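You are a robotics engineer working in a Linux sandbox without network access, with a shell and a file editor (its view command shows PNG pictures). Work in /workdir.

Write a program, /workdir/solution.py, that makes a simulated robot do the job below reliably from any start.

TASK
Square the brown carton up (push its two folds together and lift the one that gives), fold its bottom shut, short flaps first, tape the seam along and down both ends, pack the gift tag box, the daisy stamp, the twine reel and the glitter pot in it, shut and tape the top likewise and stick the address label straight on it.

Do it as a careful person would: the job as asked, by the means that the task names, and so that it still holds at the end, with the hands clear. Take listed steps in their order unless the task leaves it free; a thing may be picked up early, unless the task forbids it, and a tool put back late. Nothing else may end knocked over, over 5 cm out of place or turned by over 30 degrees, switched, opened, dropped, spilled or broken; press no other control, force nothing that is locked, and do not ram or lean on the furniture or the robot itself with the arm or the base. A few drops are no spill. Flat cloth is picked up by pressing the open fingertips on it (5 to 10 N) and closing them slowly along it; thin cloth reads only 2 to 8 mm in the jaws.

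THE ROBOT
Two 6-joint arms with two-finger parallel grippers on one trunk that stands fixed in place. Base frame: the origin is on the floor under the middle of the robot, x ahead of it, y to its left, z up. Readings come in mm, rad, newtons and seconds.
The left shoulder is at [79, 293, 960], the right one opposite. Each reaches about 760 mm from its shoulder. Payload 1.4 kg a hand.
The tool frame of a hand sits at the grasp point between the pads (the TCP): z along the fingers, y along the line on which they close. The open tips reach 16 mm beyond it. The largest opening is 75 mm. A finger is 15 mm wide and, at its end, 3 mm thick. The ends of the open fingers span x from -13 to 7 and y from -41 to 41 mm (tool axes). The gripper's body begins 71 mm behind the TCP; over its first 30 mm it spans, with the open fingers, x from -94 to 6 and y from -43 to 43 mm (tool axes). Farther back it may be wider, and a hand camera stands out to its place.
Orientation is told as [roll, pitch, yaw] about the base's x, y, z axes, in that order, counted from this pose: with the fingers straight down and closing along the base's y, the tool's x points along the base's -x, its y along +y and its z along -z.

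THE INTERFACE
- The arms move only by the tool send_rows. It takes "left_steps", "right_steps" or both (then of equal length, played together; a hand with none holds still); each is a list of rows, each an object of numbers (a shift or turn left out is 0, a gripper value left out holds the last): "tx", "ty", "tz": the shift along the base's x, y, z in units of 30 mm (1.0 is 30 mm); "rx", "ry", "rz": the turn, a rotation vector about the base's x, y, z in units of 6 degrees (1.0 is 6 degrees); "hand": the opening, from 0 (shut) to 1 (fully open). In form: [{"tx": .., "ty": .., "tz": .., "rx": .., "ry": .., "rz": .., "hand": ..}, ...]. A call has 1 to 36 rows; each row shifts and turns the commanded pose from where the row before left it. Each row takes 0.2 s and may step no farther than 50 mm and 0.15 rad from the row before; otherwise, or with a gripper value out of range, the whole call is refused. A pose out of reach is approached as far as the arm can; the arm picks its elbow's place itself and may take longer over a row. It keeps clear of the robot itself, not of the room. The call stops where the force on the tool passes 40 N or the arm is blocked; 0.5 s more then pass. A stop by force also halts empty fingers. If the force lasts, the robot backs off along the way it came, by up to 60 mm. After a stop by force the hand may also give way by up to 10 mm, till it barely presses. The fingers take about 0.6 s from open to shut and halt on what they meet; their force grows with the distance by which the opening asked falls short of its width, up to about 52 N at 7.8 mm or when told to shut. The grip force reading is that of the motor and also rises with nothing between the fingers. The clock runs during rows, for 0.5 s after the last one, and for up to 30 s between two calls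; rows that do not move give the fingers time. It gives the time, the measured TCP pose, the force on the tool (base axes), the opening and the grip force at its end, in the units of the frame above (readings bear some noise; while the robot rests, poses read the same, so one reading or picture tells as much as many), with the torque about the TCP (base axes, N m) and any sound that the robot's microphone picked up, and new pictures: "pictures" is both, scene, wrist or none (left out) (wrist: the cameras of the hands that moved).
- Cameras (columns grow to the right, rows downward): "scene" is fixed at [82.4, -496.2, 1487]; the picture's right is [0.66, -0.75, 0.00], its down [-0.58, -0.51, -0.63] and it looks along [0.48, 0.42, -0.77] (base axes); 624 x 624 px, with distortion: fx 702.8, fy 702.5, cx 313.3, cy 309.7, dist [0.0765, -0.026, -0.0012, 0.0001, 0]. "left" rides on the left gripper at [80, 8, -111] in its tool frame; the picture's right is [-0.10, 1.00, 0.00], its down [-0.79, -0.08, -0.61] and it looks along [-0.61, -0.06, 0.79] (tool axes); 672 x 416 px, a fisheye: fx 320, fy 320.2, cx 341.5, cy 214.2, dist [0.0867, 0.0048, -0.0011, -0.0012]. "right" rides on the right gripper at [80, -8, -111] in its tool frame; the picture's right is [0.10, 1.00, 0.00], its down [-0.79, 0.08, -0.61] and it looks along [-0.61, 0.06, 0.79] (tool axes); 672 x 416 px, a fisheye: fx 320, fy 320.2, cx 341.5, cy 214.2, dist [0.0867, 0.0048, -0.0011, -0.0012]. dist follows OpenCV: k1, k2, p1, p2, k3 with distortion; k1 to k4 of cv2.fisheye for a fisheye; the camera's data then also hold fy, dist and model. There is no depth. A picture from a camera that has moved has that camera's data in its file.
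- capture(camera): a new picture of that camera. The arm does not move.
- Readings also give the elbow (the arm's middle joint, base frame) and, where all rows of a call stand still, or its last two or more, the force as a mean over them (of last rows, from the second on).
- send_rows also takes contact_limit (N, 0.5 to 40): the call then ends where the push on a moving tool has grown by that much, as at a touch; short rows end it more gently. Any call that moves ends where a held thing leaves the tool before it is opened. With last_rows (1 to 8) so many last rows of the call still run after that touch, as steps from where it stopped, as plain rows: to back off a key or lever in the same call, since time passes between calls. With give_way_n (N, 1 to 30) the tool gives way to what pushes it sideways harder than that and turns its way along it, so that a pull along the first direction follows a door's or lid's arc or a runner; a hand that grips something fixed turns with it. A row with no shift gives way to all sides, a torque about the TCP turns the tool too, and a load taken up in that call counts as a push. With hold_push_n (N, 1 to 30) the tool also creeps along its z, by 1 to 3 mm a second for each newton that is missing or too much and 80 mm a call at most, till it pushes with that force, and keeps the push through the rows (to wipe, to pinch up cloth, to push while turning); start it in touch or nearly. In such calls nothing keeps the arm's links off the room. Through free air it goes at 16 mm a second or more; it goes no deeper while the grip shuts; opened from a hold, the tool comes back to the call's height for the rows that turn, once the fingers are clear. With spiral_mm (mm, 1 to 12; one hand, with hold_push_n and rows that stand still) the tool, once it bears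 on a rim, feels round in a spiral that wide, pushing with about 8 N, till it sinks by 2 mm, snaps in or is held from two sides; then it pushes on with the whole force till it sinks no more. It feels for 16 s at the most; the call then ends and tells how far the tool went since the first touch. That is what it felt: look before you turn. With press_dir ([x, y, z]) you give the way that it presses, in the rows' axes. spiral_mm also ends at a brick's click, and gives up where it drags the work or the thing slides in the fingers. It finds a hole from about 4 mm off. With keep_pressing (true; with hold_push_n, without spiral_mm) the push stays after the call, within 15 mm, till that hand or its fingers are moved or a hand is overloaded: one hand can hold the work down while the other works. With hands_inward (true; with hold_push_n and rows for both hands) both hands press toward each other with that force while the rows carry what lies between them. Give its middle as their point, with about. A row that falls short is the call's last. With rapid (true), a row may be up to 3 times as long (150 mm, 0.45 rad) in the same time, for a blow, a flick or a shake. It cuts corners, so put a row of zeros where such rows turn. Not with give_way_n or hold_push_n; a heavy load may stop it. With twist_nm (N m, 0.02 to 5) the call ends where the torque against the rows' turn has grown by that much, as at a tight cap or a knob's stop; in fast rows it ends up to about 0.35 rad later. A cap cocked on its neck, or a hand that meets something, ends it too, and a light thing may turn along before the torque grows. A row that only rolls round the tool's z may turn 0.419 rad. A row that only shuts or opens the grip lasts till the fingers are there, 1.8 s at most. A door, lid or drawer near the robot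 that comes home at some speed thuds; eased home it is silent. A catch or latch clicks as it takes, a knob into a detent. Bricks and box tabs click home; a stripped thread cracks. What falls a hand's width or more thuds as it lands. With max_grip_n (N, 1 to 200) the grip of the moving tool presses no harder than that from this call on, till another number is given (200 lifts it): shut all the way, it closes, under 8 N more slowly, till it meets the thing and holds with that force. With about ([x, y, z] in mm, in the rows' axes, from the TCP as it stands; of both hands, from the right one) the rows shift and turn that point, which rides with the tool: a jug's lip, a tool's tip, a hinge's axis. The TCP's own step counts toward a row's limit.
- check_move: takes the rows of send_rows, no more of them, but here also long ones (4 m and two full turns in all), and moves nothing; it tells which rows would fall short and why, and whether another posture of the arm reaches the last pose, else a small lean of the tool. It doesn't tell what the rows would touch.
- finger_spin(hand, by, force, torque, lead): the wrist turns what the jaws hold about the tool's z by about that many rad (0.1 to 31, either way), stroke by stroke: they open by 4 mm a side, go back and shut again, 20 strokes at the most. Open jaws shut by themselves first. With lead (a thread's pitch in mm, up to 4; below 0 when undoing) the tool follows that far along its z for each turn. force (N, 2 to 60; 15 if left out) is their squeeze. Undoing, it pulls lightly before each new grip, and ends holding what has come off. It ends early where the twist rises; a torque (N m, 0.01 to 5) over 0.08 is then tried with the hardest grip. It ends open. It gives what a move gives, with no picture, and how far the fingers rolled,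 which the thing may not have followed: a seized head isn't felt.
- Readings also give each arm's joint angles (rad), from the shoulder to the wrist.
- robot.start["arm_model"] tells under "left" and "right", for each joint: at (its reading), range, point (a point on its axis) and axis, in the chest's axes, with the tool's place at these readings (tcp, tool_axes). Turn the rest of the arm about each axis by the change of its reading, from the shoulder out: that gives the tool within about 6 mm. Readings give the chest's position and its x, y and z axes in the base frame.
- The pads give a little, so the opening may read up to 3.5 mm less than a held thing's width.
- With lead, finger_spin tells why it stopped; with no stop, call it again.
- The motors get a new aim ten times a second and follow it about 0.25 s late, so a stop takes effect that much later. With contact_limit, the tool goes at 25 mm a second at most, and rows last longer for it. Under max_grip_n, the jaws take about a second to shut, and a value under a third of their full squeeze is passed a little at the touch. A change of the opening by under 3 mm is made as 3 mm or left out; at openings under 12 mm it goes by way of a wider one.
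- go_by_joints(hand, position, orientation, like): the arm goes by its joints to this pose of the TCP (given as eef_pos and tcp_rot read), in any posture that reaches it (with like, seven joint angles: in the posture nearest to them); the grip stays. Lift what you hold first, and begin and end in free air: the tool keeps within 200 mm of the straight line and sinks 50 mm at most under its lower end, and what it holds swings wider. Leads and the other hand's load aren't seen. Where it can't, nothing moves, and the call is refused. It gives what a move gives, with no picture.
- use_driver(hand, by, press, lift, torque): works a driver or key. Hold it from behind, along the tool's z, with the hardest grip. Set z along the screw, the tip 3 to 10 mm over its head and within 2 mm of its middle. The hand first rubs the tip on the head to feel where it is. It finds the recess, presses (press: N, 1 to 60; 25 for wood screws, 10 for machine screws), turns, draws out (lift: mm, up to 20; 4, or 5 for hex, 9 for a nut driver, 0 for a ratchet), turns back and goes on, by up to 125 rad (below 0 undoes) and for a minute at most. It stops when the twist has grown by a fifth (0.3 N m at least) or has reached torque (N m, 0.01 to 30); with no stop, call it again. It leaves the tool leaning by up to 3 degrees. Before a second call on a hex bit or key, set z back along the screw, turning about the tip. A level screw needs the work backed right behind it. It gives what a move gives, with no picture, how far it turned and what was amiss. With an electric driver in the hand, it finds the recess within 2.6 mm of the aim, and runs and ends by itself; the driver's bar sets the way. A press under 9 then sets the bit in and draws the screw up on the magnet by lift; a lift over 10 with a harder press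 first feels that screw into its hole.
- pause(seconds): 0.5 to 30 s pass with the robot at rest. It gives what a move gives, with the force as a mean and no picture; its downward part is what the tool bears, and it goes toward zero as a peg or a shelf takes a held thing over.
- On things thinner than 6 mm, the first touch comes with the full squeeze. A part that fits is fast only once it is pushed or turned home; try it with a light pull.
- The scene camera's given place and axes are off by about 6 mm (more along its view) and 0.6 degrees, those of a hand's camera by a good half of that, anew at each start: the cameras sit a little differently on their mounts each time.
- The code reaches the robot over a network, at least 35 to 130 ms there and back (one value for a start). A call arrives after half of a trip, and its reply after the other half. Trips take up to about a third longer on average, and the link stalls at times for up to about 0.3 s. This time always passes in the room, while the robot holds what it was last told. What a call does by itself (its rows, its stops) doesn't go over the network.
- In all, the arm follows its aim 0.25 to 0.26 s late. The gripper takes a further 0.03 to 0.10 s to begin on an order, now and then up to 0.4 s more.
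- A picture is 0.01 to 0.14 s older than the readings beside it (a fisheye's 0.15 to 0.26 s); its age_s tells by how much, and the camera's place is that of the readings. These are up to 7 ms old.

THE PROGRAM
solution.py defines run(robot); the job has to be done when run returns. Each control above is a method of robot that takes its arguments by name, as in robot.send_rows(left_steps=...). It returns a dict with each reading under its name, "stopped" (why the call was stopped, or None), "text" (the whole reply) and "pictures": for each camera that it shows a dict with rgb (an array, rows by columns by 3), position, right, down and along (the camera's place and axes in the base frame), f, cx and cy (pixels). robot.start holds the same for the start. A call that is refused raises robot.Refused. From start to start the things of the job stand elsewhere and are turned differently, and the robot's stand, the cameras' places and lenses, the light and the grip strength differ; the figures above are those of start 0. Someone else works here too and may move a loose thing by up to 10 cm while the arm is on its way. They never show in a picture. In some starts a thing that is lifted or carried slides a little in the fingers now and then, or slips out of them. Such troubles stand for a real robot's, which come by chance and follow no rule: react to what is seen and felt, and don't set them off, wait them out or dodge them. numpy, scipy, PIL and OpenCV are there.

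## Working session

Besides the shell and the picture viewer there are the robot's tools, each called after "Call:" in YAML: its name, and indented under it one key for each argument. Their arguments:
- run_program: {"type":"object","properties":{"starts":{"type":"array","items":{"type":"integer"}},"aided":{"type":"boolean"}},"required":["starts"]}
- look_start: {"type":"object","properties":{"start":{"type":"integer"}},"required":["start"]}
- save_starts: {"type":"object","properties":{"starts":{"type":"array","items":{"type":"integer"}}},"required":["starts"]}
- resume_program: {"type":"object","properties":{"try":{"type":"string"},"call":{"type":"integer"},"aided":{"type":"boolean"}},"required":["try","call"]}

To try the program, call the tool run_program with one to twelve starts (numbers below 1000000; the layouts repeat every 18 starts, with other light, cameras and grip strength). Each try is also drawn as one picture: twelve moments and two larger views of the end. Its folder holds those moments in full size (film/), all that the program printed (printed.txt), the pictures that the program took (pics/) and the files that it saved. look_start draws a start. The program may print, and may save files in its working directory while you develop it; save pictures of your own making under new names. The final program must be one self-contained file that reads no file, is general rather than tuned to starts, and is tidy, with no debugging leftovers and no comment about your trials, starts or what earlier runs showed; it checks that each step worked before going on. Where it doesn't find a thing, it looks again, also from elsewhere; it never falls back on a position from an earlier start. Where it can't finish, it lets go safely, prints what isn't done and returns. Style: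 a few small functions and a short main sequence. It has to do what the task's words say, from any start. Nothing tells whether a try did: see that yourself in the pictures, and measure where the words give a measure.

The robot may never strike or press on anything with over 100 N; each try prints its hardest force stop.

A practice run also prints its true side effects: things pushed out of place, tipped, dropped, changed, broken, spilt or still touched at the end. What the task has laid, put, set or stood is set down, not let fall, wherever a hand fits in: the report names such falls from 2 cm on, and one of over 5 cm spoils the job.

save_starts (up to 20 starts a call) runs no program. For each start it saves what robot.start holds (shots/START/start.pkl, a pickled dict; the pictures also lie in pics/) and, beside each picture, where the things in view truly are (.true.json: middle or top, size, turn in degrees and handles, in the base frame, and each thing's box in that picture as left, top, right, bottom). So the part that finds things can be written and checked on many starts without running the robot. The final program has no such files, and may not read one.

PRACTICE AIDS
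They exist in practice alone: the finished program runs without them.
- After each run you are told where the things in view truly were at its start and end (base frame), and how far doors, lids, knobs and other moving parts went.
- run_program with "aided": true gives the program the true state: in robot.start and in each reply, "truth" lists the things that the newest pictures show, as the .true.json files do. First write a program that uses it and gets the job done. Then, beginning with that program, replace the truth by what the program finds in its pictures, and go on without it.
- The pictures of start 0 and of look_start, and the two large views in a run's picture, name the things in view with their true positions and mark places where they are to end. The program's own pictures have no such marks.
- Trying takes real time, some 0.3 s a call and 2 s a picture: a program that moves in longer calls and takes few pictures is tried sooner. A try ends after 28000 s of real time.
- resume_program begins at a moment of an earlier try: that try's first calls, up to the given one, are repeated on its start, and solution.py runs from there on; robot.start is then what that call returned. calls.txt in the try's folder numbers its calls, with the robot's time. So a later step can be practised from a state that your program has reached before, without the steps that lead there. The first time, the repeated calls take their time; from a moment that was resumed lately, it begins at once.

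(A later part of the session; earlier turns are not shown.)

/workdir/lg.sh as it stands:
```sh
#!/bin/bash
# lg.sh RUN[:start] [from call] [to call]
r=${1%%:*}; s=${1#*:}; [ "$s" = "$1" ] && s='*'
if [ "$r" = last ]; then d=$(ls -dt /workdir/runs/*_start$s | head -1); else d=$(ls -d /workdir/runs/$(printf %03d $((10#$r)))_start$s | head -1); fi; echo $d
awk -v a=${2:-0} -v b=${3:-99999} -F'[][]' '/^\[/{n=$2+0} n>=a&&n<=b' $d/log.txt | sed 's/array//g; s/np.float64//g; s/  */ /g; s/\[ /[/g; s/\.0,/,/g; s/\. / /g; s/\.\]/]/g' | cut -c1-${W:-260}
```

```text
truly, at the end (base frame, mm): brown carton middle [343.0, -73.0, 742.0], turned -77.0 degrees; gift tag box middle [490.0, 202.0, 758.0], turned -87.0 degrees; brown carton inside top [299.0, -83.0, 818.0], turned -77.0 degrees; daisy stamp middle [409.0, 122.0, 756.0], turned -87.0 degrees; twine reel middle [405.0, 205.0, 761.0], turned -87.0 degrees; glitter pot middle [494.0, 118.0, 761.0], turned -87.0 degrees; address label middle [614.0, 152.0, 815.0], turned -89.0 degrees; picking tray middle [449.0, 165.0, 746.0], turned -87.0 degrees
truly, parts that move: brown carton back bottom flap turns from 90 (shut) to 0 (open) degrees: 0 at the start, -31.2 to 0 on the way, -12.4 at the end; brown carton front bottom flap turns from 90 (shut) to 0 (open) degrees: 0 at the start, 0 to 0.7 on the way, 0.7 at the end; brown carton left bottom flap turns from 90 (shut) to 0 (open) degrees: 0 at the start, 0 to 0 on the way, -0 at the end; brown carton right bottom flap turns from 90 (shut) to 0 (open) degrees: -0 at the start, -0 to 0.6 on the way, 0.6 at the end; brown carton back wall turns from 90 (shut) to 0 (open) degrees: 178 at the start, 80.5 to 178 on the way, 154.6 at the end; brown carton left wall turns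 from 90 (shut) to 0 (open) degrees: 2 at the start, 2 to 99.5 on the way, 25.4 at the end; brown carton right wall turns from 90 (shut) to 0 (open) degrees: 2 at the start, 2 to 40.9 on the way, 18.9 at the end; brown carton right top flap turns from 90 (shut) to 0 (open) degrees: -0 at the start, -0 to 3.9 on the way, 1.3 at the end
Trouble: the carton is not to be seen as it should stand.
Trouble: the carton is not to be seen as it should stand.
Trouble: the carton is not to be seen as it should stand.
GAVE UP 4 square it

start 6: the program ran to its end; ended at 1894 s after 975 calls; force stops 0; side effects: none; picture: runs/095_start6/film.png
truly, at the start (base frame, mm): brown carton middle [406.0, -82.0, 742.0], turned -81.0 degrees; gift tag box middle [422.0, 210.0, 758.0], turned -90.0 degrees; brown carton inside top [362.0, -89.0, 818.0], turned -81.0 degrees; daisy stamp middle [338.0, 133.0, 756.0], turned -90.0 degrees; twine reel middle [338.0, 217.0, 761.0], turned -90.0 degrees; glitter pot middle [422.0, 125.0, 761.0], turned -90.0 degrees; address label middle [556.0, 171.0, 815.0], turned -91.0 degrees; picking tray middle [380.0, 175.0, 746.0], turned -90.0 degrees; brown carton left bottom flap middle [318.0, -65.0, 748.0], turned to 0.0 degrees (shut 90.0, open 0.0); brown carton front bottom flap middle [318.0, -96.0, 742.0], turned to 0.0 degrees (shut 90.0, open 0.0); brown carton left wall middle [401.0, -52.0, 748.0], turned to 2.0 degrees (shut 90.0, open 0.0); brown carton back bottom flap middle [342.0, -244.0, 751.0], turned to 0.0 degrees (shut 90.0, open 0.0); label feeder middle [582.0, 171.0, 777.0], turned -91.0 degrees; brown carton left top flap middle [485.0, -39.0, 748.0], turned to 0.0 degrees (shut 90.0,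 open 0.0); brown carton right bottom flap middle [351.0, -273.0, 744.0], turned to -0.0 degrees (shut 90.0, open 0.0); brown carton back wall middle [430.0, -230.0, 751.0], turned to 178.0 degrees (shut 90.0, open 0.0)
truly, at the end (base frame, mm): brown carton middle [533.0, -99.0, 792.0], turned -46.0 degrees; address label middle [500.0, -129.0, 845.0], turned -136.0 degrees; picking tray middle [381.0, 175.0, 746.0], turned -90.0 degrees
truly, parts that move: brown carton left bottom flap turns from 90 (shut) to 0 (open) degrees: 0 at the start, -6.8 to 151.6 on the way, 89.7 at the end; brown carton front bottom flap turns from 90 (shut) to 0 (open) degrees: 0 at the start, -4.6 to 90.3 on the way, 89.9 at the end; brown carton left wall turns from 90 (shut) to 0 (open) degrees: 2 at the start, 2 to 135 on the way, 89.7 at the end; brown carton back bottom flap turns from 90 (shut) to 0 (open) degrees: 0 at the start, -14.7 to 90.3 on the way, 89.9 at the end; brown carton left top flap turns from 90 (shut) to 0 (open) degrees: 0 at the start, -1.5 to 146.4 on the way, 90 at the end; brown carton right bottom flap turns from 90 (shut) to 0 (open) degrees: -0 at the start, -2.3 to 144.1 on the way, 89.7 at the end; brown carton back wall turns from 90 (shut) to 0 (open) degrees: 178 at the start, 45 to 178 on the way, 90.3 at the end; brown carton right wall turns from 90 (shut) to 0 (open) degrees: 2 at the start, 2 to 135 on the way, 89.7 at the end
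Trouble: a hand was stopped at work: stopped in row 5 (left hand): the arm was blocked; the commanded pose is now the measured one.
done up to 16

start 7: the program ran to its end; ended at 194 s after 130 calls; force stops 0; side effects: none; picture: runs/095_start7/film.png
truly, at the start (base frame, mm): gift tag box middle [474.0, 161.0, 758.0], turned -95.0 degrees; brown carton inside top [447.0, -120.0, 818.0], turned -104.0 degrees; daisy stamp middle [383.0, 92.0, 756.0], turned -95.0 degrees; twine reel middle [391.0, 176.0, 761.0], turned -95.0 degrees; glitter pot middle [466.0, 76.0, 761.0], turned -95.0 degrees; address label middle [606.0, 95.0, 815.0], turned -85.0 degrees; picking tray middle [429.0, 130.0, 746.0], turned -95.0 degrees; brown carton back bottom flap middle [368.0, -255.0, 751.0], turned to 0.0 degrees (shut 90.0, open 0.0); brown carton front bottom flap middle [405.0, -109.0, 742.0], turned to 0.0 degrees (shut 90.0, open 0.0); brown carton left bottom flap middle [416.0, -81.0, 748.0], turned to 0.0 degrees (shut 90.0, open 0.0); brown carton right bottom flap middle [364.0, -285.0, 744.0], turned to -0.0 degrees (shut 90.0, open 0.0); brown carton back wall middle [454.0, -276.0, 751.0], turned to 178.0 degrees (shut 90.0, open 0.0); brown carton left wall middle [498.0, -102.0, 748.0], turned to 2.0 degrees (shut 90.0, open 0.0); brown carton right wall middle [446.0, -306.0, 744.0], turned to 2.0 degrees (shut 90.0, open 0.0); brown carton back top flap middle [540.0, -298.0, 751.0], turned to 0.0 degrees (shut 90.0, open 0.0); brown carton left top flap middle [580.0, -123.0, 748.0], turned to 0.0 degrees (shut 90.0, open 0.0)
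truly, at the end (base frame, mm): gift tag box middle [474.0, 161.0, 758.0], turned -95.0 degrees; brown carton inside top [326.0, -207.0, 818.0], turned -99.0 degrees; daisy stamp middle [383.0, 92.0, 756.0], turned -95.0 degrees; twine reel middle [391.0, 176.0, 761.0], turned -95.0 degrees; glitter pot middle [466.0, 76.0, 761.0], turned -95.0 degrees; address label middle [606.0, 95.0, 815.0], turned -85.0 degrees; brown carton back bottom flap middle [264.0, -316.0, 838.0], turned to 0.0 degrees (shut 90.0, open 0.0); brown carton right bottom flap middle [260.0, -364.0, 789.0], turned to 0.1 degrees (shut 90.0, open 0.0); picking tray middle [429.0, 130.0, 746.0], turned -95.0 degrees; brown carton back wall middle [352.0, -330.0, 838.0], turned to 141.7 degrees (shut 90.0, open 0.0); brown carton right wall middle [344.0, -377.0, 789.0], turned to 38.3 degrees (shut 90.0, open 0.0)
truly, parts that move: brown carton back bottom flap turns from 90 (shut) to 0 (open) degrees: 0 at the start, 0 to 0 on the way, 0 at the end; brown carton front bottom flap turns from 90 (shut) to 0 (open) degrees: 0 at the start, 0 to 0.1 on the way, 0.1 at the end; brown carton left bottom flap turns from 90 (shut) to 0 (open) degrees: 0 at the start, 0 to 0 on the way, 0 at the end; brown carton right bottom flap turns from 90 (shut) to 0 (open) degrees: -0 at the start, -0 to 0.1 on the way, 0.1 at the end; brown carton back wall turns from 90 (shut) to 0 (open) degrees: 178 at the start, 80.4 to 178 on the way, 141.7 at the end; brown carton left wall turns from 90 (shut) to 0 (open) degrees: 2 at the start, 2 to 99.6 on the way, 38.3 at the end; brown carton right wall turns from 90 (shut) to 0 (open) degrees: 2 at the start, 2 to 38.3 on the way, 38.3 at the end; brown carton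 back top flap turns from 90 (shut) to 0 (open) degrees: 0 at the start, 0 to 0 on the way, 0 at the end
Trouble: there is no place where the hands can do the work.
Trouble: there is no place where the hands can do the work.
Trouble: there is no place where the hands can do the work.
GAVE UP 3 stand it up

start 8: the program ran to its end; ended at 157 s after 104 calls; force stops 1, the hardest at 40 N; side effects: none; picture: runs/095_start8/film.png
truly, at the start (base frame, mm): brown carton middle [410.0, -136.0, 742.0], turned -90.0 degrees; gift tag box middle [433.0, 154.0, 758.0], turned -90.0 degrees; brown carton inside top [365.0, -136.0, 818.0], turned -90.0 degrees; daisy stamp middle [348.0, 77.0, 756.0], turned -90.0 degrees; twine reel middle [349.0, 161.0, 761.0], turned -90.0 degrees; glitter pot middle [432.0, 69.0, 761.0], turned -90.0 degrees; address label middle [558.0, 104.0, 815.0], turned -93.0 degrees; brown carton left bottom flap middle [325.0, -106.0, 748.0], turned to 0.0 degrees (shut 90.0, open 0.0); brown carton front bottom flap middle [321.0, -136.0, 742.0], turned to 0.0 degrees (shut 90.0, open 0.0); brown carton left wall middle [409.0, -106.0, 748.0], turned to 2.0 degrees (shut 90.0, open 0.0); brown carton back bottom flap middle [322.0, -286.0, 751.0], turned to 0.0 degrees (shut 90.0, open 0.0); brown carton back wall middle [411.0, -286.0, 751.0], turned to 178.0 degrees (shut 90.0, open 0.0); brown carton left top flap middle [494.0, -105.0, 748.0], turned to 0.0 degrees (shut 90.0, open 0.0); brown carton right bottom flap middle [326.0, -316.0, 744.0], turned to -0.0 degrees (shut 90.0, open 0.0); brown carton front top flap middle [498.0, -135.0, 742.0], turned to 0.0 degrees (shut 90.0, open 0.0); picking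 tray middle [390.0, 119.0, 746.0], turned -90.0 degrees
truly, at the end (base frame, mm): brown carton middle [432.0, -92.0, 742.0], turned -95.0 degrees; gift tag box middle [433.0, 154.0, 758.0], turned -90.0 degrees; brown carton inside top [388.0, -89.0, 818.0], turned -95.0 degrees; daisy stamp middle [348.0, 77.0, 756.0], turned -90.0 degrees; twine reel middle [349.0, 161.0, 761.0], turned -90.0 degrees; glitter pot middle [432.0, 69.0, 761.0], turned -90.0 degrees; address label middle [558.0, 104.0, 815.0], turned -93.0 degrees; picking tray middle [390.0, 119.0, 746.0], turned -90.0 degrees; brown carton left bottom flap middle [351.0, -36.0, 794.0], turned to 0.1 degrees (shut 90.0, open 0.0); label feeder middle [584.0, 103.0, 777.0], turned -93.0 degrees; brown carton left wall middle [436.0, -43.0, 794.0], turned to 40.4 degrees (shut 90.0, open 0.0)
truly, parts that move: brown carton left bottom flap turns from 90 (shut) to 0 (open) degrees: 0 at the start, 0 to 0.1 on the way, 0.1 at the end; brown carton front bottom flap turns from 90 (shut) to 0 (open) degrees: 0 at the start, 0 to 0.2 on the way, 0.2 at the end; brown carton left wall turns from 90 (shut) to 0 (open) degrees: 2 at the start, 2 to 102.5 on the way, 40.4 at the end; brown carton back bottom flap turns from 90 (shut) to 0 (open) degrees: 0 at the start, 0 to 0 on the way, 0 at the end; brown carton back wall turns from 90 (shut) to 0 (open) degrees: 178 at the start, 77.5 to 178 on the way, 139.6 at the end; brown carton left top flap turns from 90 (shut) to 0 (open) degrees: 0 at the start, 0 to 0 on the way, 0 at the end; brown carton right bottom flap turns from 90 (shut) to 0 (open) degrees: -0 at the start, -0 to -0 on the way, -0 at the end; brown carton front top flap turns from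 90 (shut) to 0 (open) degrees: 0 at the start, 0 to 0.5 on the way, 0.5 at the end
Trouble: a hand was stopped: stopped in row 15 (left hand): the force on the tool passed its limit at 40 N (the readings are from after the stop); the commanded pose is now the measured one.
Trouble: the carton is not to be seen as it should stand.
Trouble: the carton is not to be seen as it should stand.
GAVE UP 2 open the carton

start 9: the program ran to its end; ended at 254 s after 152 calls; force stops 1, the hardest at 40 N; side effects: none; picture: runs/095_start9/film.png
truly, at the start (base frame, mm): brown carton middle [439.0, -85.0, 742.0], turned -111.0 degrees; gift tag box middle [422.0, 210.0, 758.0], turned -90.0 degrees; brown carton inside top [398.0, -69.0, 818.0], turned -111.0 degrees; daisy stamp middle [338.0, 133.0, 756.0], turned -90.0 degrees; twine reel middle [338.0, 217.0, 761.0], turned -90.0 degrees; glitter pot middle [422.0, 125.0, 761.0], turned -90.0 degrees; address label middle [558.0, 164.0, 815.0], turned -104.0 degrees; picking tray middle [380.0, 175.0, 746.0], turned -90.0 degrees; brown carton back bottom flap middle [303.0, -193.0, 751.0], turned to 0.0 degrees (shut 90.0, open 0.0); brown carton front bottom flap middle [356.0, -53.0, 742.0], turned to 0.0 degrees (shut 90.0, open 0.0); brown carton left bottom flap middle [370.0, -26.0, 748.0], turned to 0.0 degrees (shut 90.0, open 0.0); brown carton right bottom flap middle [296.0, -223.0, 744.0], turned to -0.0 degrees (shut 90.0, open 0.0); brown carton back wall middle [386.0, -225.0, 751.0], turned to 178.0 degrees (shut 90.0, open 0.0); brown carton left wall middle [450.0, -56.0, 748.0], turned to 2.0 degrees (shut 90.0, open 0.0); label feeder middle [583.0, 158.0, 777.0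], turned -104.0 degrees; brown carton right wall middle [375.0, -253.0, 744.0], turned to 2.0 degrees (shut 90.0, open 0.0)
truly, at the end (base frame, mm): brown carton middle [331.0, -4.0, 866.0], turned -49.0 degrees; gift tag box middle [422.0, 210.0, 758.0], turned -90.0 degrees; brown carton inside top [389.0, 46.0, 911.0], turned -49.0 degrees; daisy stamp middle [338.0, 133.0, 756.0], turned -90.0 degrees; twine reel middle [338.0, 217.0, 761.0], turned -90.0 degrees; glitter pot middle [422.0, 125.0, 761.0], turned -90.0 degrees; address label middle [558.0, 164.0, 815.0], turned -104.0 degrees; brown carton left bottom flap middle [328.0, 37.0, 951.0], turned to -0.0 degrees (shut 90.0, open 0.0); picking tray middle [380.0, 175.0, 746.0], turned -90.0 degrees; brown carton left wall middle [327.0, 37.0, 866.0], turned to 15.7 degrees (shut 90.0, open 0.0); brown carton front bottom flap middle [331.0, -4.0, 955.0], turned to 0.4 degrees (shut 90.0, open 0.0); brown carton left top flap middle [328.0, 38.0, 782.0], turned to -1.4 degrees (shut 90.0, open 0.0)
truly, parts that move: brown carton back bottom flap turns from 90 (shut) to 0 (open) degrees: 0 at the start, -35.1 to 0.3 on the way, -15.8 at the end; brown carton front bottom flap turns from 90 (shut) to 0 (open) degrees: 0 at the start, 0 to 0.7 on the way, 0.4 at the end; brown carton left bottom flap turns from 90 (shut) to 0 (open) degrees: 0 at the start, 0 to 0 on the way, -0 at the end; brown carton right bottom flap turns from 90 (shut) to 0 (open) degrees: -0 at the start, -0 to 0.6 on the way, 0.6 at the end; brown carton back wall turns from 90 (shut) to 0 (open) degrees: 178 at the start, 114.6 to 178 on the way, 164.4 at the end; brown carton left wall turns from 90 (shut) to 0 (open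) degrees: 2 at the start, 2 to 65.4 on the way, 15.7 at the end; brown carton right wall turns from 90 (shut) to 0 (open) degrees: 2 at the start, 2 to 19.2 on the way, 15.6 at the end; brown carton right top flap turns from 90 (shut) to 0 (open) degrees: -0 at the start, -0 to 1.8 on the way, 1.3 at the end
Trouble: a hand was stopped: stopped in row 7 (left hand): the force on the tool passed its limit at 40 N (the readings are from after the stop); the commanded pose is now the measured one.
Trouble: there is no place where the hands can do the work.
Trouble: the carton is not to be seen as it should stand.
Trouble: the carton is not to be seen as it should stand.
GAVE UP 4 square it

start 10: the program ran to its end; ended at 1122 s after 570 calls; force stops 1, the hardest at 42 N; side effects: none; picture: runs/095_start10/film.png
truly, at the start (base frame, mm): brown carton middle [306.0, -81.0, 742.0], turned -87.0 degrees; gift tag box middle [346.0, 197.0, 758.0], turned -95.0 degrees; brown carton inside top [261.0, -84.0, 818.0], turned -87.0 degrees; daisy stamp middle [256.0, 127.0, 756.0], turned -95.0 degrees; twine reel middle [263.0, 211.0, 761.0], turned -95.0 degrees; glitter pot middle [339.0, 112.0, 761.0], turned -95.0 degrees; address label middle [473.0, 168.0, 815.0], turned -104.0 degrees; brown carton left wall middle [304.0, -51.0, 748.0], turned to 2.0 degrees (shut 90.0, open 0.0); brown carton left top flap middle [389.0, -46.0, 748.0], turned to 0.0 degrees (shut 90.0, open 0.0); picking tray middle [301.0, 165.0, 746.0], turned -95.0 degrees; brown carton front top flap middle [394.0, -76.0, 742.0], turned to 0.0 degrees (shut 90.0, open 0.0); brown carton left bottom flap middle [219.0, -56.0, 748.0], turned to 0.0 degrees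 (shut 90.0, open 0.0); brown carton front bottom flap middle [217.0, -86.0, 742.0], turned to 0.0 degrees (shut 90.0, open 0.0); label feeder middle [498.0, 162.0, 777.0], turned -104.0 degrees; brown carton back wall middle [314.0, -231.0, 751.0], turned to 178.0 degrees (shut 90.0, open 0.0); brown carton back top flap middle [403.0, -226.0, 751.0], turned to 0.0 degrees (shut 90.0, open 0.0)
truly, at the end (base frame, mm): brown carton middle [432.0, 0.0, 792.0], turned -53.0 degrees; gift tag box middle [217.0, 5.0, 754.0], turned -116.0 degrees; brown carton inside top [371.0, -46.0, 748.0], turned -53.0 degrees; daisy stamp middle [256.0, 139.0, 756.0], turned -91.0 degrees; twine reel middle [258.0, 222.0, 761.0], turned -92.0 degrees; glitter pot middle [339.0, 127.0, 761.0], turned -92.0 degrees; address label middle [473.0, 168.0, 815.0], turned -104.0 degrees; picking tray middle [299.0, 180.0, 746.0], turned -91.0 degrees; brown carton left top flap middle [308.0, 38.0, 877.0], turned to -1.2 degrees (shut 90.0, open 0.0); label feeder middle [498.0, 162.0, 777.0], turned -104.0 degrees; brown carton left wall middle [308.0, 37.0, 793.0], turned to 87.5 degrees (shut 90.0, open 0.0); brown carton front top flap middle [432.0, 0.0, 881.0], turned to 1.1 degrees (shut 90.0, open 0.0); yellow t-shirt middle [618.0, 365.0, 778.0], its own corners (two of the hem, then the upper outer ends) [[650.0, 268.0, 747.0], [653.0, 360.0, 745.0], [690.0, 434.0, 748.0], [523.0, 331.0, 745.0]], the middle of its top edge [578.0, 460.0, 755.0], 23% lying open; sorting tub middle [607.0, 367.0, 770.0], turned 0.0 degrees
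truly, parts that move: brown carton left wall turns from 90 (shut) to 0 (open) degrees: 2 at the start, 2 to 135 on the way, 87.5 at the end; brown carton left top flap turns from 90 (shut) to 0 (open) degrees: 0 at the start, -3.5 to 0 on the way, -1.2 at the end; brown carton front top flap turns from 90 (shut) to 0 (open) degrees: 0 at the start, -0.6 to 2.4 on the way, 1.1 at the end; brown carton left bottom flap turns from 90 (shut) to 0 (open) degrees: 0 at the start, -3.5 to 152 on the way, 89.8 at the end; brown carton front bottom flap turns from 90 (shut) to 0 (open) degrees: 0 at the start, -5 to 90.3 on the way, 90.1 at the end; brown carton back wall turns from 90 (shut) to 0 (open) degrees: 178 at the start, 45 to 178 on the way, 92.5 at the end; brown carton back top flap turns from 90 (shut) to 0 (open) degrees: 0 at the start, -10.6 to 9.2 on the way, 1.1 at the end; brown carton right bottom flap turns from 90 (shut) to 0 (open) degrees: -0 at the start, -9.7 to 138 on the way, 89.8 at the end
Trouble: the carton's folds did not give.
Trouble: a hand was stopped: stopped in row 2 (right hand): the force on the tool passed its limit at 42 N (the readings are from after the stop); the commanded pose is now the measured one.
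Trouble: the carton is not to be seen as it should stand.
Trouble: the carton is not to be seen as it should stand.
GAVE UP 10 pack the goods

start 11: the program ran to its end; ended at 1969 s after 1050 calls; force stops 0; side effects: none; picture: runs/095_start11/film.png
truly, at the start (base frame, mm): brown carton middle [518.0, -81.0, 742.0], turned -86.0 degrees; gift tag box middle [532.0, 205.0, 758.0], turned -84.0 degrees; brown carton inside top [474.0, -84.0, 818.0], turned -86.0 degrees; daisy stamp middle [457.0, 120.0, 756.0], turned -84.0 degrees; twine reel middle [448.0, 203.0, 761.0], turned -84.0 degrees; glitter pot middle [541.0, 121.0, 761.0], turned -84.0 degrees; address label middle [663.0, 162.0, 815.0], turned -94.0 degrees; brown carton left bottom flap middle [432.0, -57.0, 748.0], turned to 0.0 degrees (shut 90.0, open 0.0); brown carton front bottom flap middle [430.0, -87.0, 742.0], turned to 0.0 degrees (shut 90.0, open 0.0); brown carton back bottom flap middle [439.0, -236.0, 751.0], turned to 0.0 degrees (shut 90.0, open 0.0); brown carton left wall middle [516.0, -51.0, 748.0], turned to 2.0 degrees (shut 90.0, open 0.0); brown carton right bottom flap middle [445.0, -266.0, 744.0], turned to -0.0 degrees (shut 90.0, open 0.0); brown carton back wall middle [528.0, -231.0, 751.0], turned to 178.0 degrees (shut 90.0, open 0.0); picking tray middle [494.0, 166.0, 746.0], turned -84.0 degrees; brown carton right wall middle [530.0, -261.0, 744.0], turned to 2.0 degrees (shut 90.0, open 0.0); brown carton left top flap middle [601.0, -46.0, 748.0], turned to 0.0 degrees (shut 90.0, open 0.0)
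truly, at the end (base frame, mm): brown carton middle [519.0, -58.0, 792.0], turned -44.0 degrees; address label middle [491.0, -87.0, 845.0], turned -135.0 degrees; picking tray middle [494.0, 166.0, 746.0], turned -84.0 degrees
truly, parts that move: brown carton left bottom flap turns from 90 (shut) to 0 (open) degrees: 0 at the start, -7.5 to 146 on the way, 89.7 at the end; brown carton front bottom flap turns from 90 (shut) to 0 (open) degrees: 0 at the start, -3 to 90.3 on the way, 90 at the end; brown carton back bottom flap turns from 90 (shut) to 0 (open) degrees: 0 at the start, -17.9 to 90.3 on the way, 89.9 at the end; brown carton left wall turns from 90 (shut) to 0 (open) degrees: 2 at the start, 2 to 135 on the way, 87.6 at the end; brown carton right bottom flap turns from 90 (shut) to 0 (open) degrees: -0 at the start, -8 to 149.4 on the way, 89.7 at the end; brown carton back wall turns from 90 (shut) to 0 (open) degrees: 178 at the start, 45 to 178 on the way, 92.4 at the end; brown carton right wall turns from 90 (shut) to 0 (open) degrees: 2 at the start, 2 to 135 on the way, 87.6 at the end; brown carton left top flap turns from 90 (shut) to 0 (open) degrees: 0 at the start, -1.4 to 146.3 on the way, 90 at the end
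Trouble: the carton was moved.
Trouble: the twine reel is not to be seen.
done up to 16

start 15: the program ran to its end; ended at 207 s after 129 calls; force stops 1, the hardest at 40 N; side effects: none; picture: runs/095_start15/film.png
truly, at the start (base frame, mm): brown carton middle [529.0, -152.0, 742.0], turned -82.0 degrees; gift tag box middle [522.0, 160.0, 758.0], turned -90.0 degrees; brown carton inside top [485.0, -158.0, 818.0], turned -82.0 degrees; daisy stamp middle [438.0, 83.0, 756.0], turned -90.0 degrees; twine reel middle [438.0, 167.0, 761.0], turned -90.0 degrees; glitter pot middle [522.0, 75.0, 761.0], turned -90.0 degrees; address label middle [657.0, 88.0, 815.0], turned -95.0 degrees; brown carton left bottom flap middle [441.0, -133.0, 748.0], turned to 0.0 degrees (shut 90.0, open 0.0); brown carton front bottom flap middle [441.0, -164.0, 742.0], turned to 0.0 degrees (shut 90.0, open 0.0); picking tray middle [480.0, 125.0, 746.0], turned -90.0 degrees; brown carton back bottom flap middle [461.0, -312.0, 751.0], turned to 0.0 degrees (shut 90.0, open 0.0); brown carton left wall middle [525.0, -122.0, 748.0], turned to 2.0 degrees (shut 90.0, open 0.0); brown carton right bottom flap middle [469.0, -342.0, 744.0], turned to -0.0 degrees (shut 90.0, open 0.0); brown carton back wall middle [549.0, -300.0, 751.0], turned to 178.0 degrees (shut 90.0, open 0.0); brown carton right wall middle [553.0, -330.0, 744.0], turned to 2.0 degrees (shut 90.0, open 0.0); brown carton left top flap middle [609.0, -110.0, 748.0], turned to 0.0 degrees (shut 90.0, open 0.0)
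truly, at the end (base frame, mm): brown carton middle [453.0, -106.0, 742.0], turned -90.0 degrees; gift tag box middle [522.0, 160.0, 758.0], turned -90.0 degrees; brown carton inside top [408.0, -106.0, 818.0], turned -90.0 degrees; daisy stamp middle [438.0, 83.0, 756.0], turned -90.0 degrees; twine reel middle [438.0, 167.0, 761.0], turned -90.0 degrees; glitter pot middle [522.0, 75.0, 761.0], turned -90.0 degrees; address label middle [657.0, 88.0, 815.0], turned -95.0 degrees; picking tray middle [480.0, 125.0, 746.0], turned -90.0 degrees; brown carton left bottom flap middle [368.0, -64.0, 785.0], turned to 0.1 degrees (shut 90.0, open 0.0)
truly, parts that move: brown carton left bottom flap turns from 90 (shut) to 0 (open) degrees: 0 at the start, 0 to 0.1 on the way, 0.1 at the end; brown carton front bottom flap turns from 90 (shut) to 0 (open) degrees: 0 at the start, 0 to 0.3 on the way, 0.3 at the end; brown carton back bottom flap turns from 90 (shut) to 0 (open) degrees: 0 at the start, 0 to 0 on the way, 0 at the end; brown carton left wall turns from 90 (shut) to 0 (open) degrees: 2 at the start, 2 to 91.5 on the way, 32.1 at the end; brown carton right bottom flap turns from 90 (shut) to 0 (open) degrees: -0 at the start, -0 to -0 on the way, 0 at the end; brown carton back wall turns from 90 (shut) to 0 (open) degrees: 178 at the start, 88.5 to 178 on the way, 147.9 at the end; brown carton right wall turns from 90 (shut) to 0 (open) degrees: 2 at the start, 2 to 91.5 on the way, 32.1 at the end; brown carton left top flap turns from 90 (shut) to 0 (open) degrees: 0 at the start, 0 to 0 on the way, 0 at the end
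Trouble: a hand was stopped: stopped in row 15 (left hand): the force on the tool passed its limit at 40 N (the readings are from after the stop); the commanded pose is now the measured one.
Trouble: the carton is not to be seen as it should stand.
Trouble: the carton is not to be seen as it should stand.
GAVE UP 2 open the carton

start 16: the program ran to its end; ended at 1206 s after 617 calls; force stops 0; side effects: none; picture: runs/095_start16/film.png
truly, at the start (base frame, mm): brown carton middle [425.0, -140.0, 742.0], turned -90.0 degrees; gift tag box middle [422.0, 160.0, 758.0], turned -90.0 degrees; brown carton inside top [380.0, -140.0, 818.0], turned -90.0 degrees; daisy stamp middle [338.0, 83.0, 756.0], turned -90.0 degrees; twine reel middle [338.0, 167.0, 761.0], turned -90.0 degrees; glitter pot middle [422.0, 75.0, 761.0], turned -90.0 degrees; address label middle [579.0, 105.0, 815.0], turned -90.0 degrees; brown carton left bottom flap middle [340.0, -110.0, 748.0], turned to 0.0 degrees (shut 90.0, open 0.0); brown carton front bottom flap middle [336.0, -140.0, 742.0], turned to 0.0 degrees (shut 90.0, open 0.0); picking tray middle [380.0, 125.0, 746.0], turned -90.0 degrees; brown carton left wall middle [425.0, -110.0, 748.0], turned to 2.0 degrees (shut 90.0, open 0.0); brown carton back bottom flap middle [336.0, -290.0, 751.0], turned to 0.0 degrees (shut 90.0, open 0.0); brown carton left top flap middle [510.0, -110.0, 748.0], turned to 0.0 degrees (shut 90.0, open 0.0); brown carton back wall middle [425.0, -290.0, 751.0], turned to 178.0 degrees (shut 90.0, open 0.0); brown carton front top flap middle [514.0, -140.0, 742.0], turned to 0.0 degrees (shut 90.0, open 0.0); brown carton right bottom flap middle [340.0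, -320.0, 744.0], turned to -0.0 degrees (shut 90.0, open 0.0)
truly, at the end (base frame, mm): brown carton middle [513.0, -218.0, 792.0], turned -90.0 degrees; gift tag box middle [480.0, -200.0, 760.0], turned 80.0 degrees; brown carton inside top [436.0, -218.0, 748.0], turned -90.0 degrees; daisy stamp middle [419.0, -188.0, 760.0], turned 89.0 degrees; twine reel middle [418.0, -254.0, 764.0], turned 55.0 degrees; glitter pot middle [422.0, 76.0, 761.0], turned -90.0 degrees; address label middle [579.0, 105.0, 815.0], turned -90.0 degrees; picking tray middle [380.0, 126.0, 746.0], turned -90.0 degrees; label feeder middle [605.0, 105.0, 777.0], turned -90.0 degrees
truly, parts that move: brown carton left bottom flap turns from 90 (shut) to 0 (open) degrees: 0 at the start, -0.9 to 147.3 on the way, 89.8 at the end; brown carton front bottom flap turns from 90 (shut) to 0 (open) degrees: 0 at the start, -8.1 to 90.3 on the way, 90.1 at the end; brown carton left wall turns from 90 (shut) to 0 (open) degrees: 2 at the start, 2 to 135 on the way, 87.5 at the end; brown carton back bottom flap turns from 90 (shut) to 0 (open) degrees: 0 at the start, -18.8 to 90.3 on the way, 90 at the end; brown carton left top flap turns from 90 (shut) to 0 (open) degrees: 0 at the start, -0.6 to 0.4 on the way, 0.4 at the end; brown carton back wall turns from 90 (shut) to 0 (open) degrees: 178 at the start, 45 to 178 on the way, 92.5 at the end; brown carton front top flap turns from 90 (shut) to 0 (open) degrees: 0 at the start, -1.9 to 3 on the way, 1.2 at the end; brown carton right bottom flap turns from 90 (shut) to 0 (open) degrees: -0 at the start, -1.3 to 148 on the way, 89.8 at the end
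Trouble: the glitter pot is not to be seen.
Trouble: the glitter pot is not to be seen.
Trouble: the glitter pot is not to be seen.
GAVE UP 10 pack the goods
```

```bash
cd /workdir; for s in 6 11; do grep "CHECKPOINT" runs/095_start$s/log.txt | tr '\n' ';' | sed 's/CHECKPOINT//g'; echo; done
```

```text
[0]  0 t 0 real 0 cpu 1;[56]  1 t 75.7 real 122 cpu 10;[66]  2 t 82.4 real 140 cpu 12;[84]  3 t 126.1 real 209 cpu 18;[98]  4 t 160.5 real 257 cpu 21;[114]  5 t 209.7 real 372 cpu 44;[255]  6 t 474.0 real 781 cpu 71;[273]  7 t 509.2 real 822 cpu 74;[341]  8 t 634.4 real 1000 cpu 97;[442]  9 t 796.0 real 1259 cpu 108;[483]  10 t 873.9 real 1356 cpu 117;[672]  11 t 1273.0 real 1769 cpu 169;[757]  12 t 1422.6 real 1989 cpu 181;[824]  13 t 1558.5 real 2172 cpu 211;[914]  14 t 1710.3 real 2409 cpu 220;[962]  15 t 1865.2 real 2616 cpu 226;[975]  16 t 1894.3 real 2650 cpu 227;
[0]  0 t 0 real 0 cpu 1;[56]  1 t 72.1 real 126 cpu 10;[66]  2 t 78.5 real 146 cpu 12;[114]  3 t 179.3 real 302 cpu 26;[129]  4 t 212.9 real 351 cpu 28;[146]  5 t 256.1 real 456 cpu 45;[272]  6 t 492.6 real 858 cpu 89;[298]  7 t 545.1 real 920 cpu 94;[371]  8 t 671.6 real 1097 cpu 118;[473]  9 t 838.4 real 1376 cpu 129;[515]  10 t 907.9 real 1465 cpu 134;[733]  11 t 1360.3 real 1939 cpu 193;[819]  12 t 1506.6 real 2169 cpu 208;[890]  13 t 1632.2 real 2344 cpu 232;[983]  14 t 1788.5 real 2600 cpu 243;[1032]  15 t 1935.5 real 2811 cpu 248;[1050]  16 t 1968.9 real 2849 cpu 249;
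```

View /workdir/runs/095_start6/film.png

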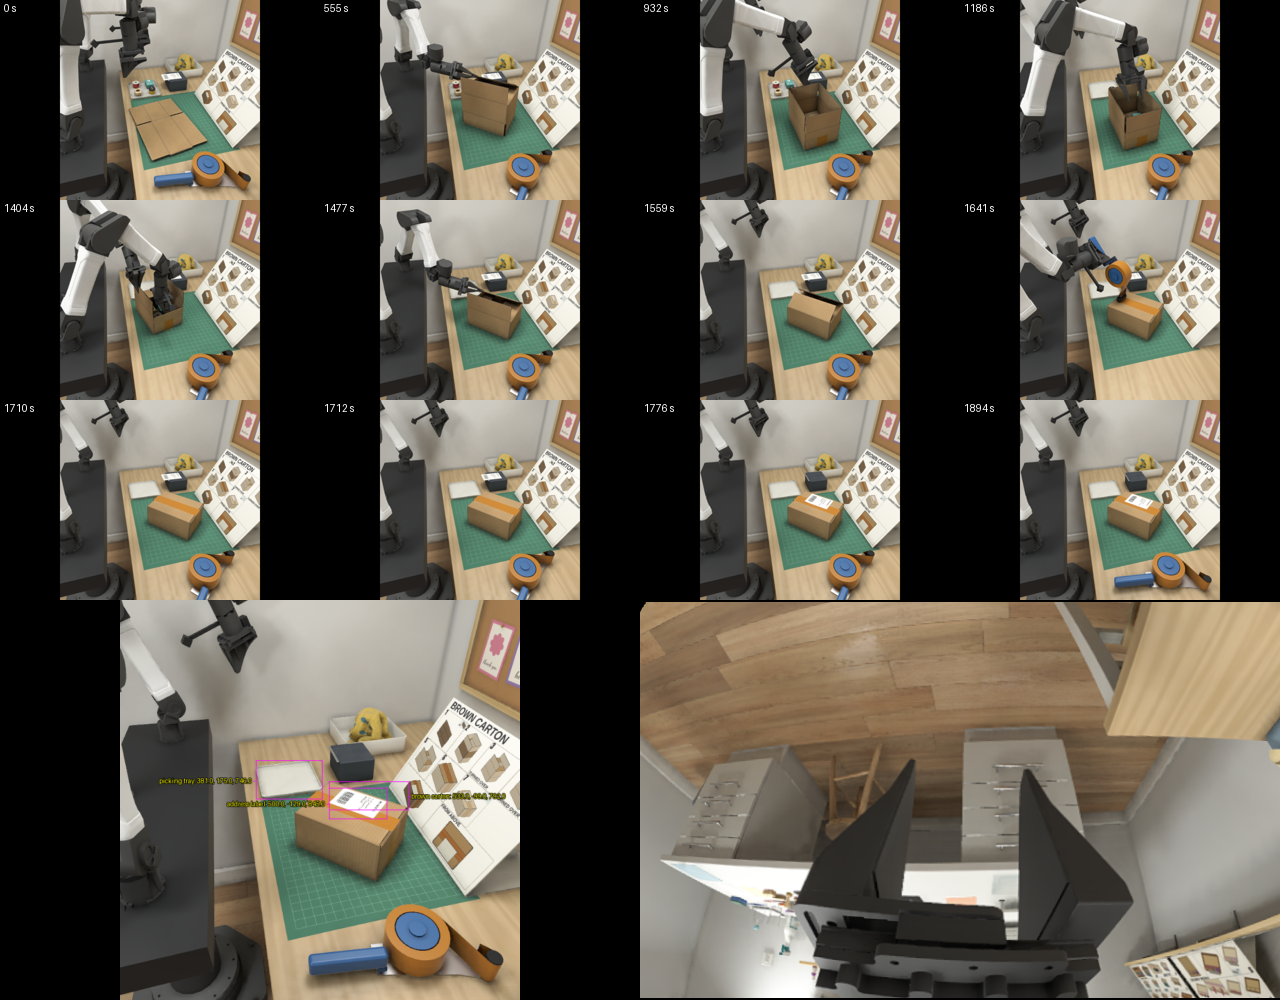

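```bash
cd /workdir; for s in 1 3 7; do W=190 ./lg.sh 95:$s 60 150 | grep -v "fit\|CHECKP\|find " | head -48; done
```

```text
/workdir/runs/095_start1
[66] ===== open the carton
[67] located [366 -189.4 746.2] shear -86.7 moved [23.8 6.6] err [-3.4 -1.2 -0.2] 0.6 tilt 0 flaps [0 0 0 0] 
[67] rehearsed trial [1] 0.6
[67] plan right 108.0 8.0 erect/drag_flat
[72] approach [0.5 0.2]
[76] [378 -112 742] -97.0 0 r [-3 -2.1 -3.2] [-0.1 -0.5 -13.9]
[79] [378 -112 742] -97.0 0 r [7 -0.6 -4 ] [1.2 -1.1 -16.7]
[82] [378 -112 742] -97.0 0 r [17.5 0.1 -5.1] [2.5 -1 -16.2]
[85] [379 -112 742] -96.0 0 r [27.7 1.4 -6.4] [3.2 -0.9 -15.7]
[88] [379 -113 742] -96.0 0 r [36.6 1.8 -7.9] [3.6 -0.8 -15.4]
[90] located [381.5 -192 746.5] shear -86.5 moved [28.9 4.7] err [-4.3 -1.7 -0.2] 0.4 tilt 0 flaps [0 0 0 0] 
[90] plan right 105.2 5.2 erect/open_up/plan_opening
[90] plan left 94.4 0.4 erect/open_up/plan_opening
[90] strength 22.0 27.0
[90] plan right 0 3.9 erect/open_up
[94] approach [0.5 0.4]
[100] [394 -104 742] -96.0 0 open [-2.2 17.4 10.6] [0.2 -15.2 -3.2] 370.7
[101] [393 -104 744] -96.0 1 open [1.2 26.7 8.6] [-3.4 -26.6 -1 ] 371.9
[102] [392 -102 757] -97.0 8 open [-0.4 22.7 9.9] [-5.1 -21.6 1.7] 370.1
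[103] [388 -102 743] -100.0 1 lw2 open [1.5 25.5 7.6] [-4.1 -22.7 1.3] 372.5
[104] [382 -97 756] -104.0 8 lw2 open [1.2 21.8 7.3] [-7.1 -22.3 0.1] 370.0
[105] [386 -94 742] -109.0 0 lw4 open [4.4 22.7 5.1] [-8 -21.2 3.6] 372.3
[106] [386 -94 742] -111.0 0 lw23 open [2.1 19.3 4.6] [-8.1 -16 1.4] 363.9
[107] [400 -101 742] -100.0 0 lw46 open [6.4 5 0.3] [-2 -4.8 -0.9] 343.2
[108] [382 -167 748] -91.0 3 lw101 open [-2.5 3.7 1.3] [-3.9 -3 0 ] 244.5
[109] [379 -168 747] -92.0 3 lw39 open [1 0.8 0.4] [-0.7 0.8 1.6] 388.2
[111] located [374.6 -229.8 789.5] shear -51.6 moved [5.7 3.2] err [-2.9 -2.7 -0.2] 0.5 tilt 0 flaps [0 0 0 0] lw38
[111] ===== stand it up
[112] located [374.6 -229.8 789.5] shear -51.6 moved [0 0] err [-2.9 -2.7 -0.2] 0.5 tilt 0 flaps [0 0 0 0] lw38
[112] rehearsed stand_up [1] 2.8
[112] plan right 95.8 2.8 stand/stand_up
[119] approach [0.3 0.3]
[121] pinched [2.8]
[122] [321 -44 841] -62.0 54 bb-21 lw26 raised [-4.1 -1.1 -3.9]
[123] [361 -11 864] -59.0 77 bb-9 lw8 stood [-0.8 10.3 -27.9]
[127] ===== square it
[131] TROUBLE the carton is not to be seen as it should stand persist/square_up/locate/expect
[132] [333 -60 742] -77.0 0 bb-14 trouble
[140] TROUBLE the carton is not to be seen as it should stand persist/square_up/locate/expect
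[141] [333 -60 742] -77.0 0 bb-14 trouble
[149] TROUBLE the carton is not to be seen as it should stand persist/square_up/locate/expect
[150] [333 -60 742] -77.0 0 bb-14 trouble
/workdir/runs/095_start3
[66] ===== open the carton
[67] located [494.2 -146.5 746.7] shear -86.3 moved [16.9 7.6] err [9.5 3.4 -0.2] 0.3 tilt 0 flaps [0 0 0 0] 
[67] rehearsed trial [1] 2.3
[67] plan right 107.3 7.3 erect/drag_flat
[71] approach [0.5 0 ]
[73] [495 -74 742] -98.0 0 r [-1.5 0.2 -4.6] [0 0 -12]
[76] [495 -74 742] -98.0 0 r [-15.2 -5.5 -7.4] [-2 -0.5 -14.3]
[79] [481 -78 742] -96.0 0 r [-16.6 -6.7 -7.3] [-4 -1.6 -14.5]
[82] [456 -84 742] -94.0 0 r [-9.3 -5.6 -6.2] [-3.6 -1.8 -14.9]
[85] [449 -86 742] -93.0 0 r [-18.4 -8.5 -7.1] [-3.7 -2.2 -14.6]
[87] located [380 -192.7 748.1] shear -85.3 moved [59.3 1.3] err [8.8 2.7 -0.2] -0.4 tilt 0 flaps [0 0 0 0] 
[87] plan right 105.7 6.0 erect/open_up/plan_opening
[87] plan left 99.4 3.4 erect/open_up/plan_opening
[87] strength 25.0 25.0
[87] plan right 0 3.2 erect/open_up
[91] approach [1.8 0 ]
[94] [373 -109 743] -91.0 0 open [-3.6 18.9 10.3] [0.8 -15.1 -1.8] 369.8
[95] [374 -110 742] -91.0 0 lw5 open [-2.9 28.1 12.2] [0.7 -24.8 -0.6] 371.4
[96] [374 -111 742] -91.0 0 lw26 open [-3.2 24.1 12.3] [-1.6 -20.6 3.3] 361.8
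[97] [374 -112 742] -91.0 0 lw48 open [3 2.6 -1.3] [4.3 -5.5 1.1] 338.6
[98] [370 -172 747] -90.0 2 lw100 open [-2.2 3.5 1.6] [-4 -3.6 -0.4] 245.9
[99] [371 -175 747] -91.0 3 lw38 open [-1.1 1.6 0.9] [-3.4 1.9 0.3] 385.7
[104] located [379.3 -232.9 788.8] shear -52.2 moved [3.1 0.7] err [8.9 2.7 -0.2] 0.4 tilt 0 flaps [0 0 0 0] 
[104] ===== stand it up
[105] located [379.3 -232.9 788.8] shear -52.2 moved [0 0] err [8.9 2.7 -0.2] 0.4 tilt 0 flaps [0 0 0 0] 
[105] rehearsed stand_up [1] 2.8
[105] plan right 95.8 2.8 stand/stand_up
[109] approach [0.2 0.1]
[111] pinched [3.0]
[112] [324 -65 844] -63.0 56 bb-18 lw25 raised [-6.5 3 -9.3]
[113] [369 -29 864] -62.0 75 bb-12 lw6 stood [1.2 12.5 -31.8]
[116] ===== square it
[120] TROUBLE the carton is not to be seen as it should stand persist/square_up/locate/expect
[121] [343 -73 742] -77.0 0 trouble
[129] TROUBLE the carton is not to be seen as it should stand persist/square_up/locate/expect
[130] [343 -73 742] -77.0 0 trouble
[138] TROUBLE the carton is not to be seen as it should stand persist/square_up/locate/expect
[139] [343 -73 742] -77.0 0 trouble
[145] GAVE UP square it
/workdir/runs/095_start7
[65] ===== open the carton
[66] located [482.3 -199.9 746.6] shear -86.4 moved [12.2 14.1] flaps [0 0 0 0] 
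[66] rehearsed trial [1] 1.9
[66] plan right 107.6 7.6 erect/drag_flat
[70] approach [0.9 0 ]
[74] r [-2.6 -0 -7.8] [0.1 0.5 -15.3]
[77] r [-13 -2.9 -9.2] [-0.9 0.3 -16.9]
[80] r [-22.7 -6.4 -10.8] [-2.6 -0.5 -16.3]
[83] r [-33.8 -9.4 -12.4] [-3.9 -1.1 -14.9]
[86] r [-41.5 -10.8 -13.7] [-4.5 -1.6 -13.4]
[88] located [381.8 -227.9 747.7] shear -85.6 moved [57.2 10.7] flaps [0 0 0 0] 
[88] plan right 105.8 5.8 erect/open_up/plan_opening
[88] plan left 99.9 2.3 erect/open_up/plan_opening
[88] strength 22.0 27.0
[88] plan right 0 3.7 erect/open_up
[92] approach [1.9 0.3]
[96] open [-3 21.2 14.2] [-3 -12.5 -2.3] 372.2
[97] lw4 open [1.7 27.1 12.4] [-3.7 -24.3 -0.2] 374.3
[98] lw25 open [1.6 24.4 12.3] [-3.9 -19.6 2.8] 365.3
[99] lw46 open [7.1 4.5 4 ] [1.5 -5.4 1.4] 343.5
[100] lw100 open [-1.4 3 0.8] [-2.4 -1.7 -0.2] 247.5
[101] lw39 open [-1.4 1.1 1.5] [-1.5 2.6 1.9] 389.5
[106] located [369.9 -267.6 789.6] shear -51.4 moved [4.6 1.7] flaps [0 0 0 0] 
[106] ===== stand it up
[107] located [369.9 -267.6 789.6] shear -51.4 moved [0 0] flaps [0 0 0 0] 
[107] TROUBLE there is no place where the hands can do the work persist/stand/rehearsed/rehearsed
[108] trouble
[115] located [369.9 -267.6 789.7] shear -51.3 moved [0.1 0 ] flaps [0 0 0 0] 
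[115] TROUBLE there is no place where the hands can do the work persist/stand/rehearsed/rehearsed
[116] trouble
[123] located [370 -267.7 789.7] shear -51.3 moved [0.1 0.1] flaps [0 0 0 0] 
[123] TROUBLE there is no place where the hands can do the work persist/stand/rehearsed/rehearsed
[124] trouble
[130] GAVE UP stand it up
```

```bash
cd /workdir; for s in 0 2 6 10 11 16 9; do W=170 ./lg.sh 95:$s 60 170 | grep -v "fit\|CHECKP\|find \|approach\|pinched" | awk '/stand it up/{f=1} f{print} /square it/{c=2} c&&!--c{exit}' | grep -v "====="; echo; done; cd dev; DRAW=1 python3 sheet.py 95:3 104-139 60,100,560,600 450 3
```

```text
[85] located [453.7 -225.9 791.3] shear -49.8 moved [0.1 0 ] err [-3.8 -11.7 -0.2] -0.4 tilt 0 flaps [0 0 0 0] 
[85] rehearsed stand_up [0] 4.7
[85] plan right 100.8 4.7 stand/stand_up
[93] [316 -59 856] -64.0 67 bb-10 lw36 raised [-2.6 -0.3 -1.6]
[94] [353 -41 866] -64.0 88 bb13 rb-8 lw36 stood [-7.3 -1.4 -16.5]
[98] located [427.7 -79 867 ] shear -50.7 moved [33.4 2.1] err [6.4 -4.8 1 ] -0.9 tilt 85 flaps [0 0 0 0] lw37

[86] located [387.6 -139.4 791.3] shear -49.8 moved [1 0.3] err [2.6 5.1 -0.3] -0.1 tilt 0 flaps [0 0 0 0] lw40
[86] rehearsed stand_up [0] 4.2
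[86] plan right 99.4 4.2 stand/stand_up
[94] [307 -55 857] -61.0 68 bb-9 lw32 raised [-1.3 0.6 1.2]
[95] [345 -28 866] -61.0 90 bb14 rb-10 lw29 stood [-5.4 -1.5 -13.2]
[99] located [415.2 -58.9 867 ] shear -58.2 moved [30.1 3.7] err [4.5 8.4 1 ] -1.3 tilt 88 flaps [0 0 0 0] lw30

[85] located [418.7 -186.1 791.7] shear -49.4 moved [2.2 0.2] err [-3.7 8.3 -0.2] 0.3 tilt 0 flaps [0 0 0 0] lw40
[85] rehearsed stand_up [0] 6.2
[85] plan left 99.6 6.2 stand/stand_up
[94] [311 -65 858] -62.0 69 bb-8 lw34 raised [-1.1 -2.8 7.7]
[95] [348 -44 866] -61.0 90 bb4 lw33 stood [-5.2 -2 -6.2]
[99] located [413.9 -69.8 867 ] shear -56.4 moved [15 1.6] err [-3.6 9.8 1 ] -1.1 tilt 90 flaps [0 0 0 0] lw32

[124] located [380.8 -226 793 ] shear -48.1 moved [2 0.6] err [-3.5 -7 -0.2] 0.3 tilt 0 flaps [0 0 0 0] lw40
[124] rehearsed stand_up [0] 2.6
[124] plan right 97.4 2.6 stand/stand_up
[133] [340 -45 852] -64.0 62 bb-13 lw32 raised [-7 2.5 -8.2]
[134] [379 -19 865] -64.0 86 bb13 rb-10 lw29 stood [-14.8 -0.9 -25.2]
[141] located [456.7 -57.1 867 ] shear -54.3 moved [63.6 3.4] err [-4.1 -7.3 1 ] -1.2 tilt 90 flaps [0 0 0 0] lw32

[115] located [406.9 -298.3 791.4] shear -49.7 moved [0 0] err [-6.4 -5.9 -0.2] 0.4 tilt 0 flaps [0 0 0 0] 
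[115] rehearsed stand_up [0] 4.6
[115] plan left 97.5 4.6 stand/stand_up
[123] [362 -42 859] -65.0 65 bb-11 lw22 raised [-0.5 5.8 -3 ]
[124] [399 -13 866] -64.0 89 bb-3 lw16 stood [-4.7 6.8 -17.6]
[130] located [458.7 -64.9 867 ] shear -63.5 moved [49.1 2.2] err [-5.8 -4.4 1 ] -0.8 tilt 90 flaps [0 0 0 0] bb-6 lw26

[86] located [412.8 -252 791 ] shear -50.1 moved [0.1 0 ] err [-10.9 2.8 -0.3] -0.3 tilt 0 flaps [0 0 0 0] 
[86] rehearsed stand_up [0] 4.2
[86] plan left 97.0 4.2 stand/stand_up
[93] [361 -79 858] -67.0 65 bb-11 lw26 raised [-3.3 6.1 -7.4]
[94] [405 -60 871] -67.0 87 bb-3 lw20 stood [-11.9 10.8 -30.8]
[98] located [455.1 -113.8 867 ] shear -60.9 moved [41.4 2.3] err [-10.6 3.4 0 ] -1.0 tilt 90 flaps [0 0 0 0] bb-5 lw28

[114] located [405.4 -161.9 765.4] shear -72.0 moved [0.2 0 ] flaps [0 0 0 0] 
[114] rehearsed stand_up [6] 1.2
[114] plan left 94.8 1.2 stand/stand_up
[120] bb-18 ft2 lw14 raised [-1 1.6 4.2]
[121] bb-17 ft2 lw4 stood [5.1 6 -15.3]
[127] located [391.7 -42.7 867 ] shear -74.5 moved [48.5 0.6] err [-3.1 3.4 1 ] 1.2 tilt 89 flaps [0 0 0 0] lw16

/workdir/runs/095_start3 5
```

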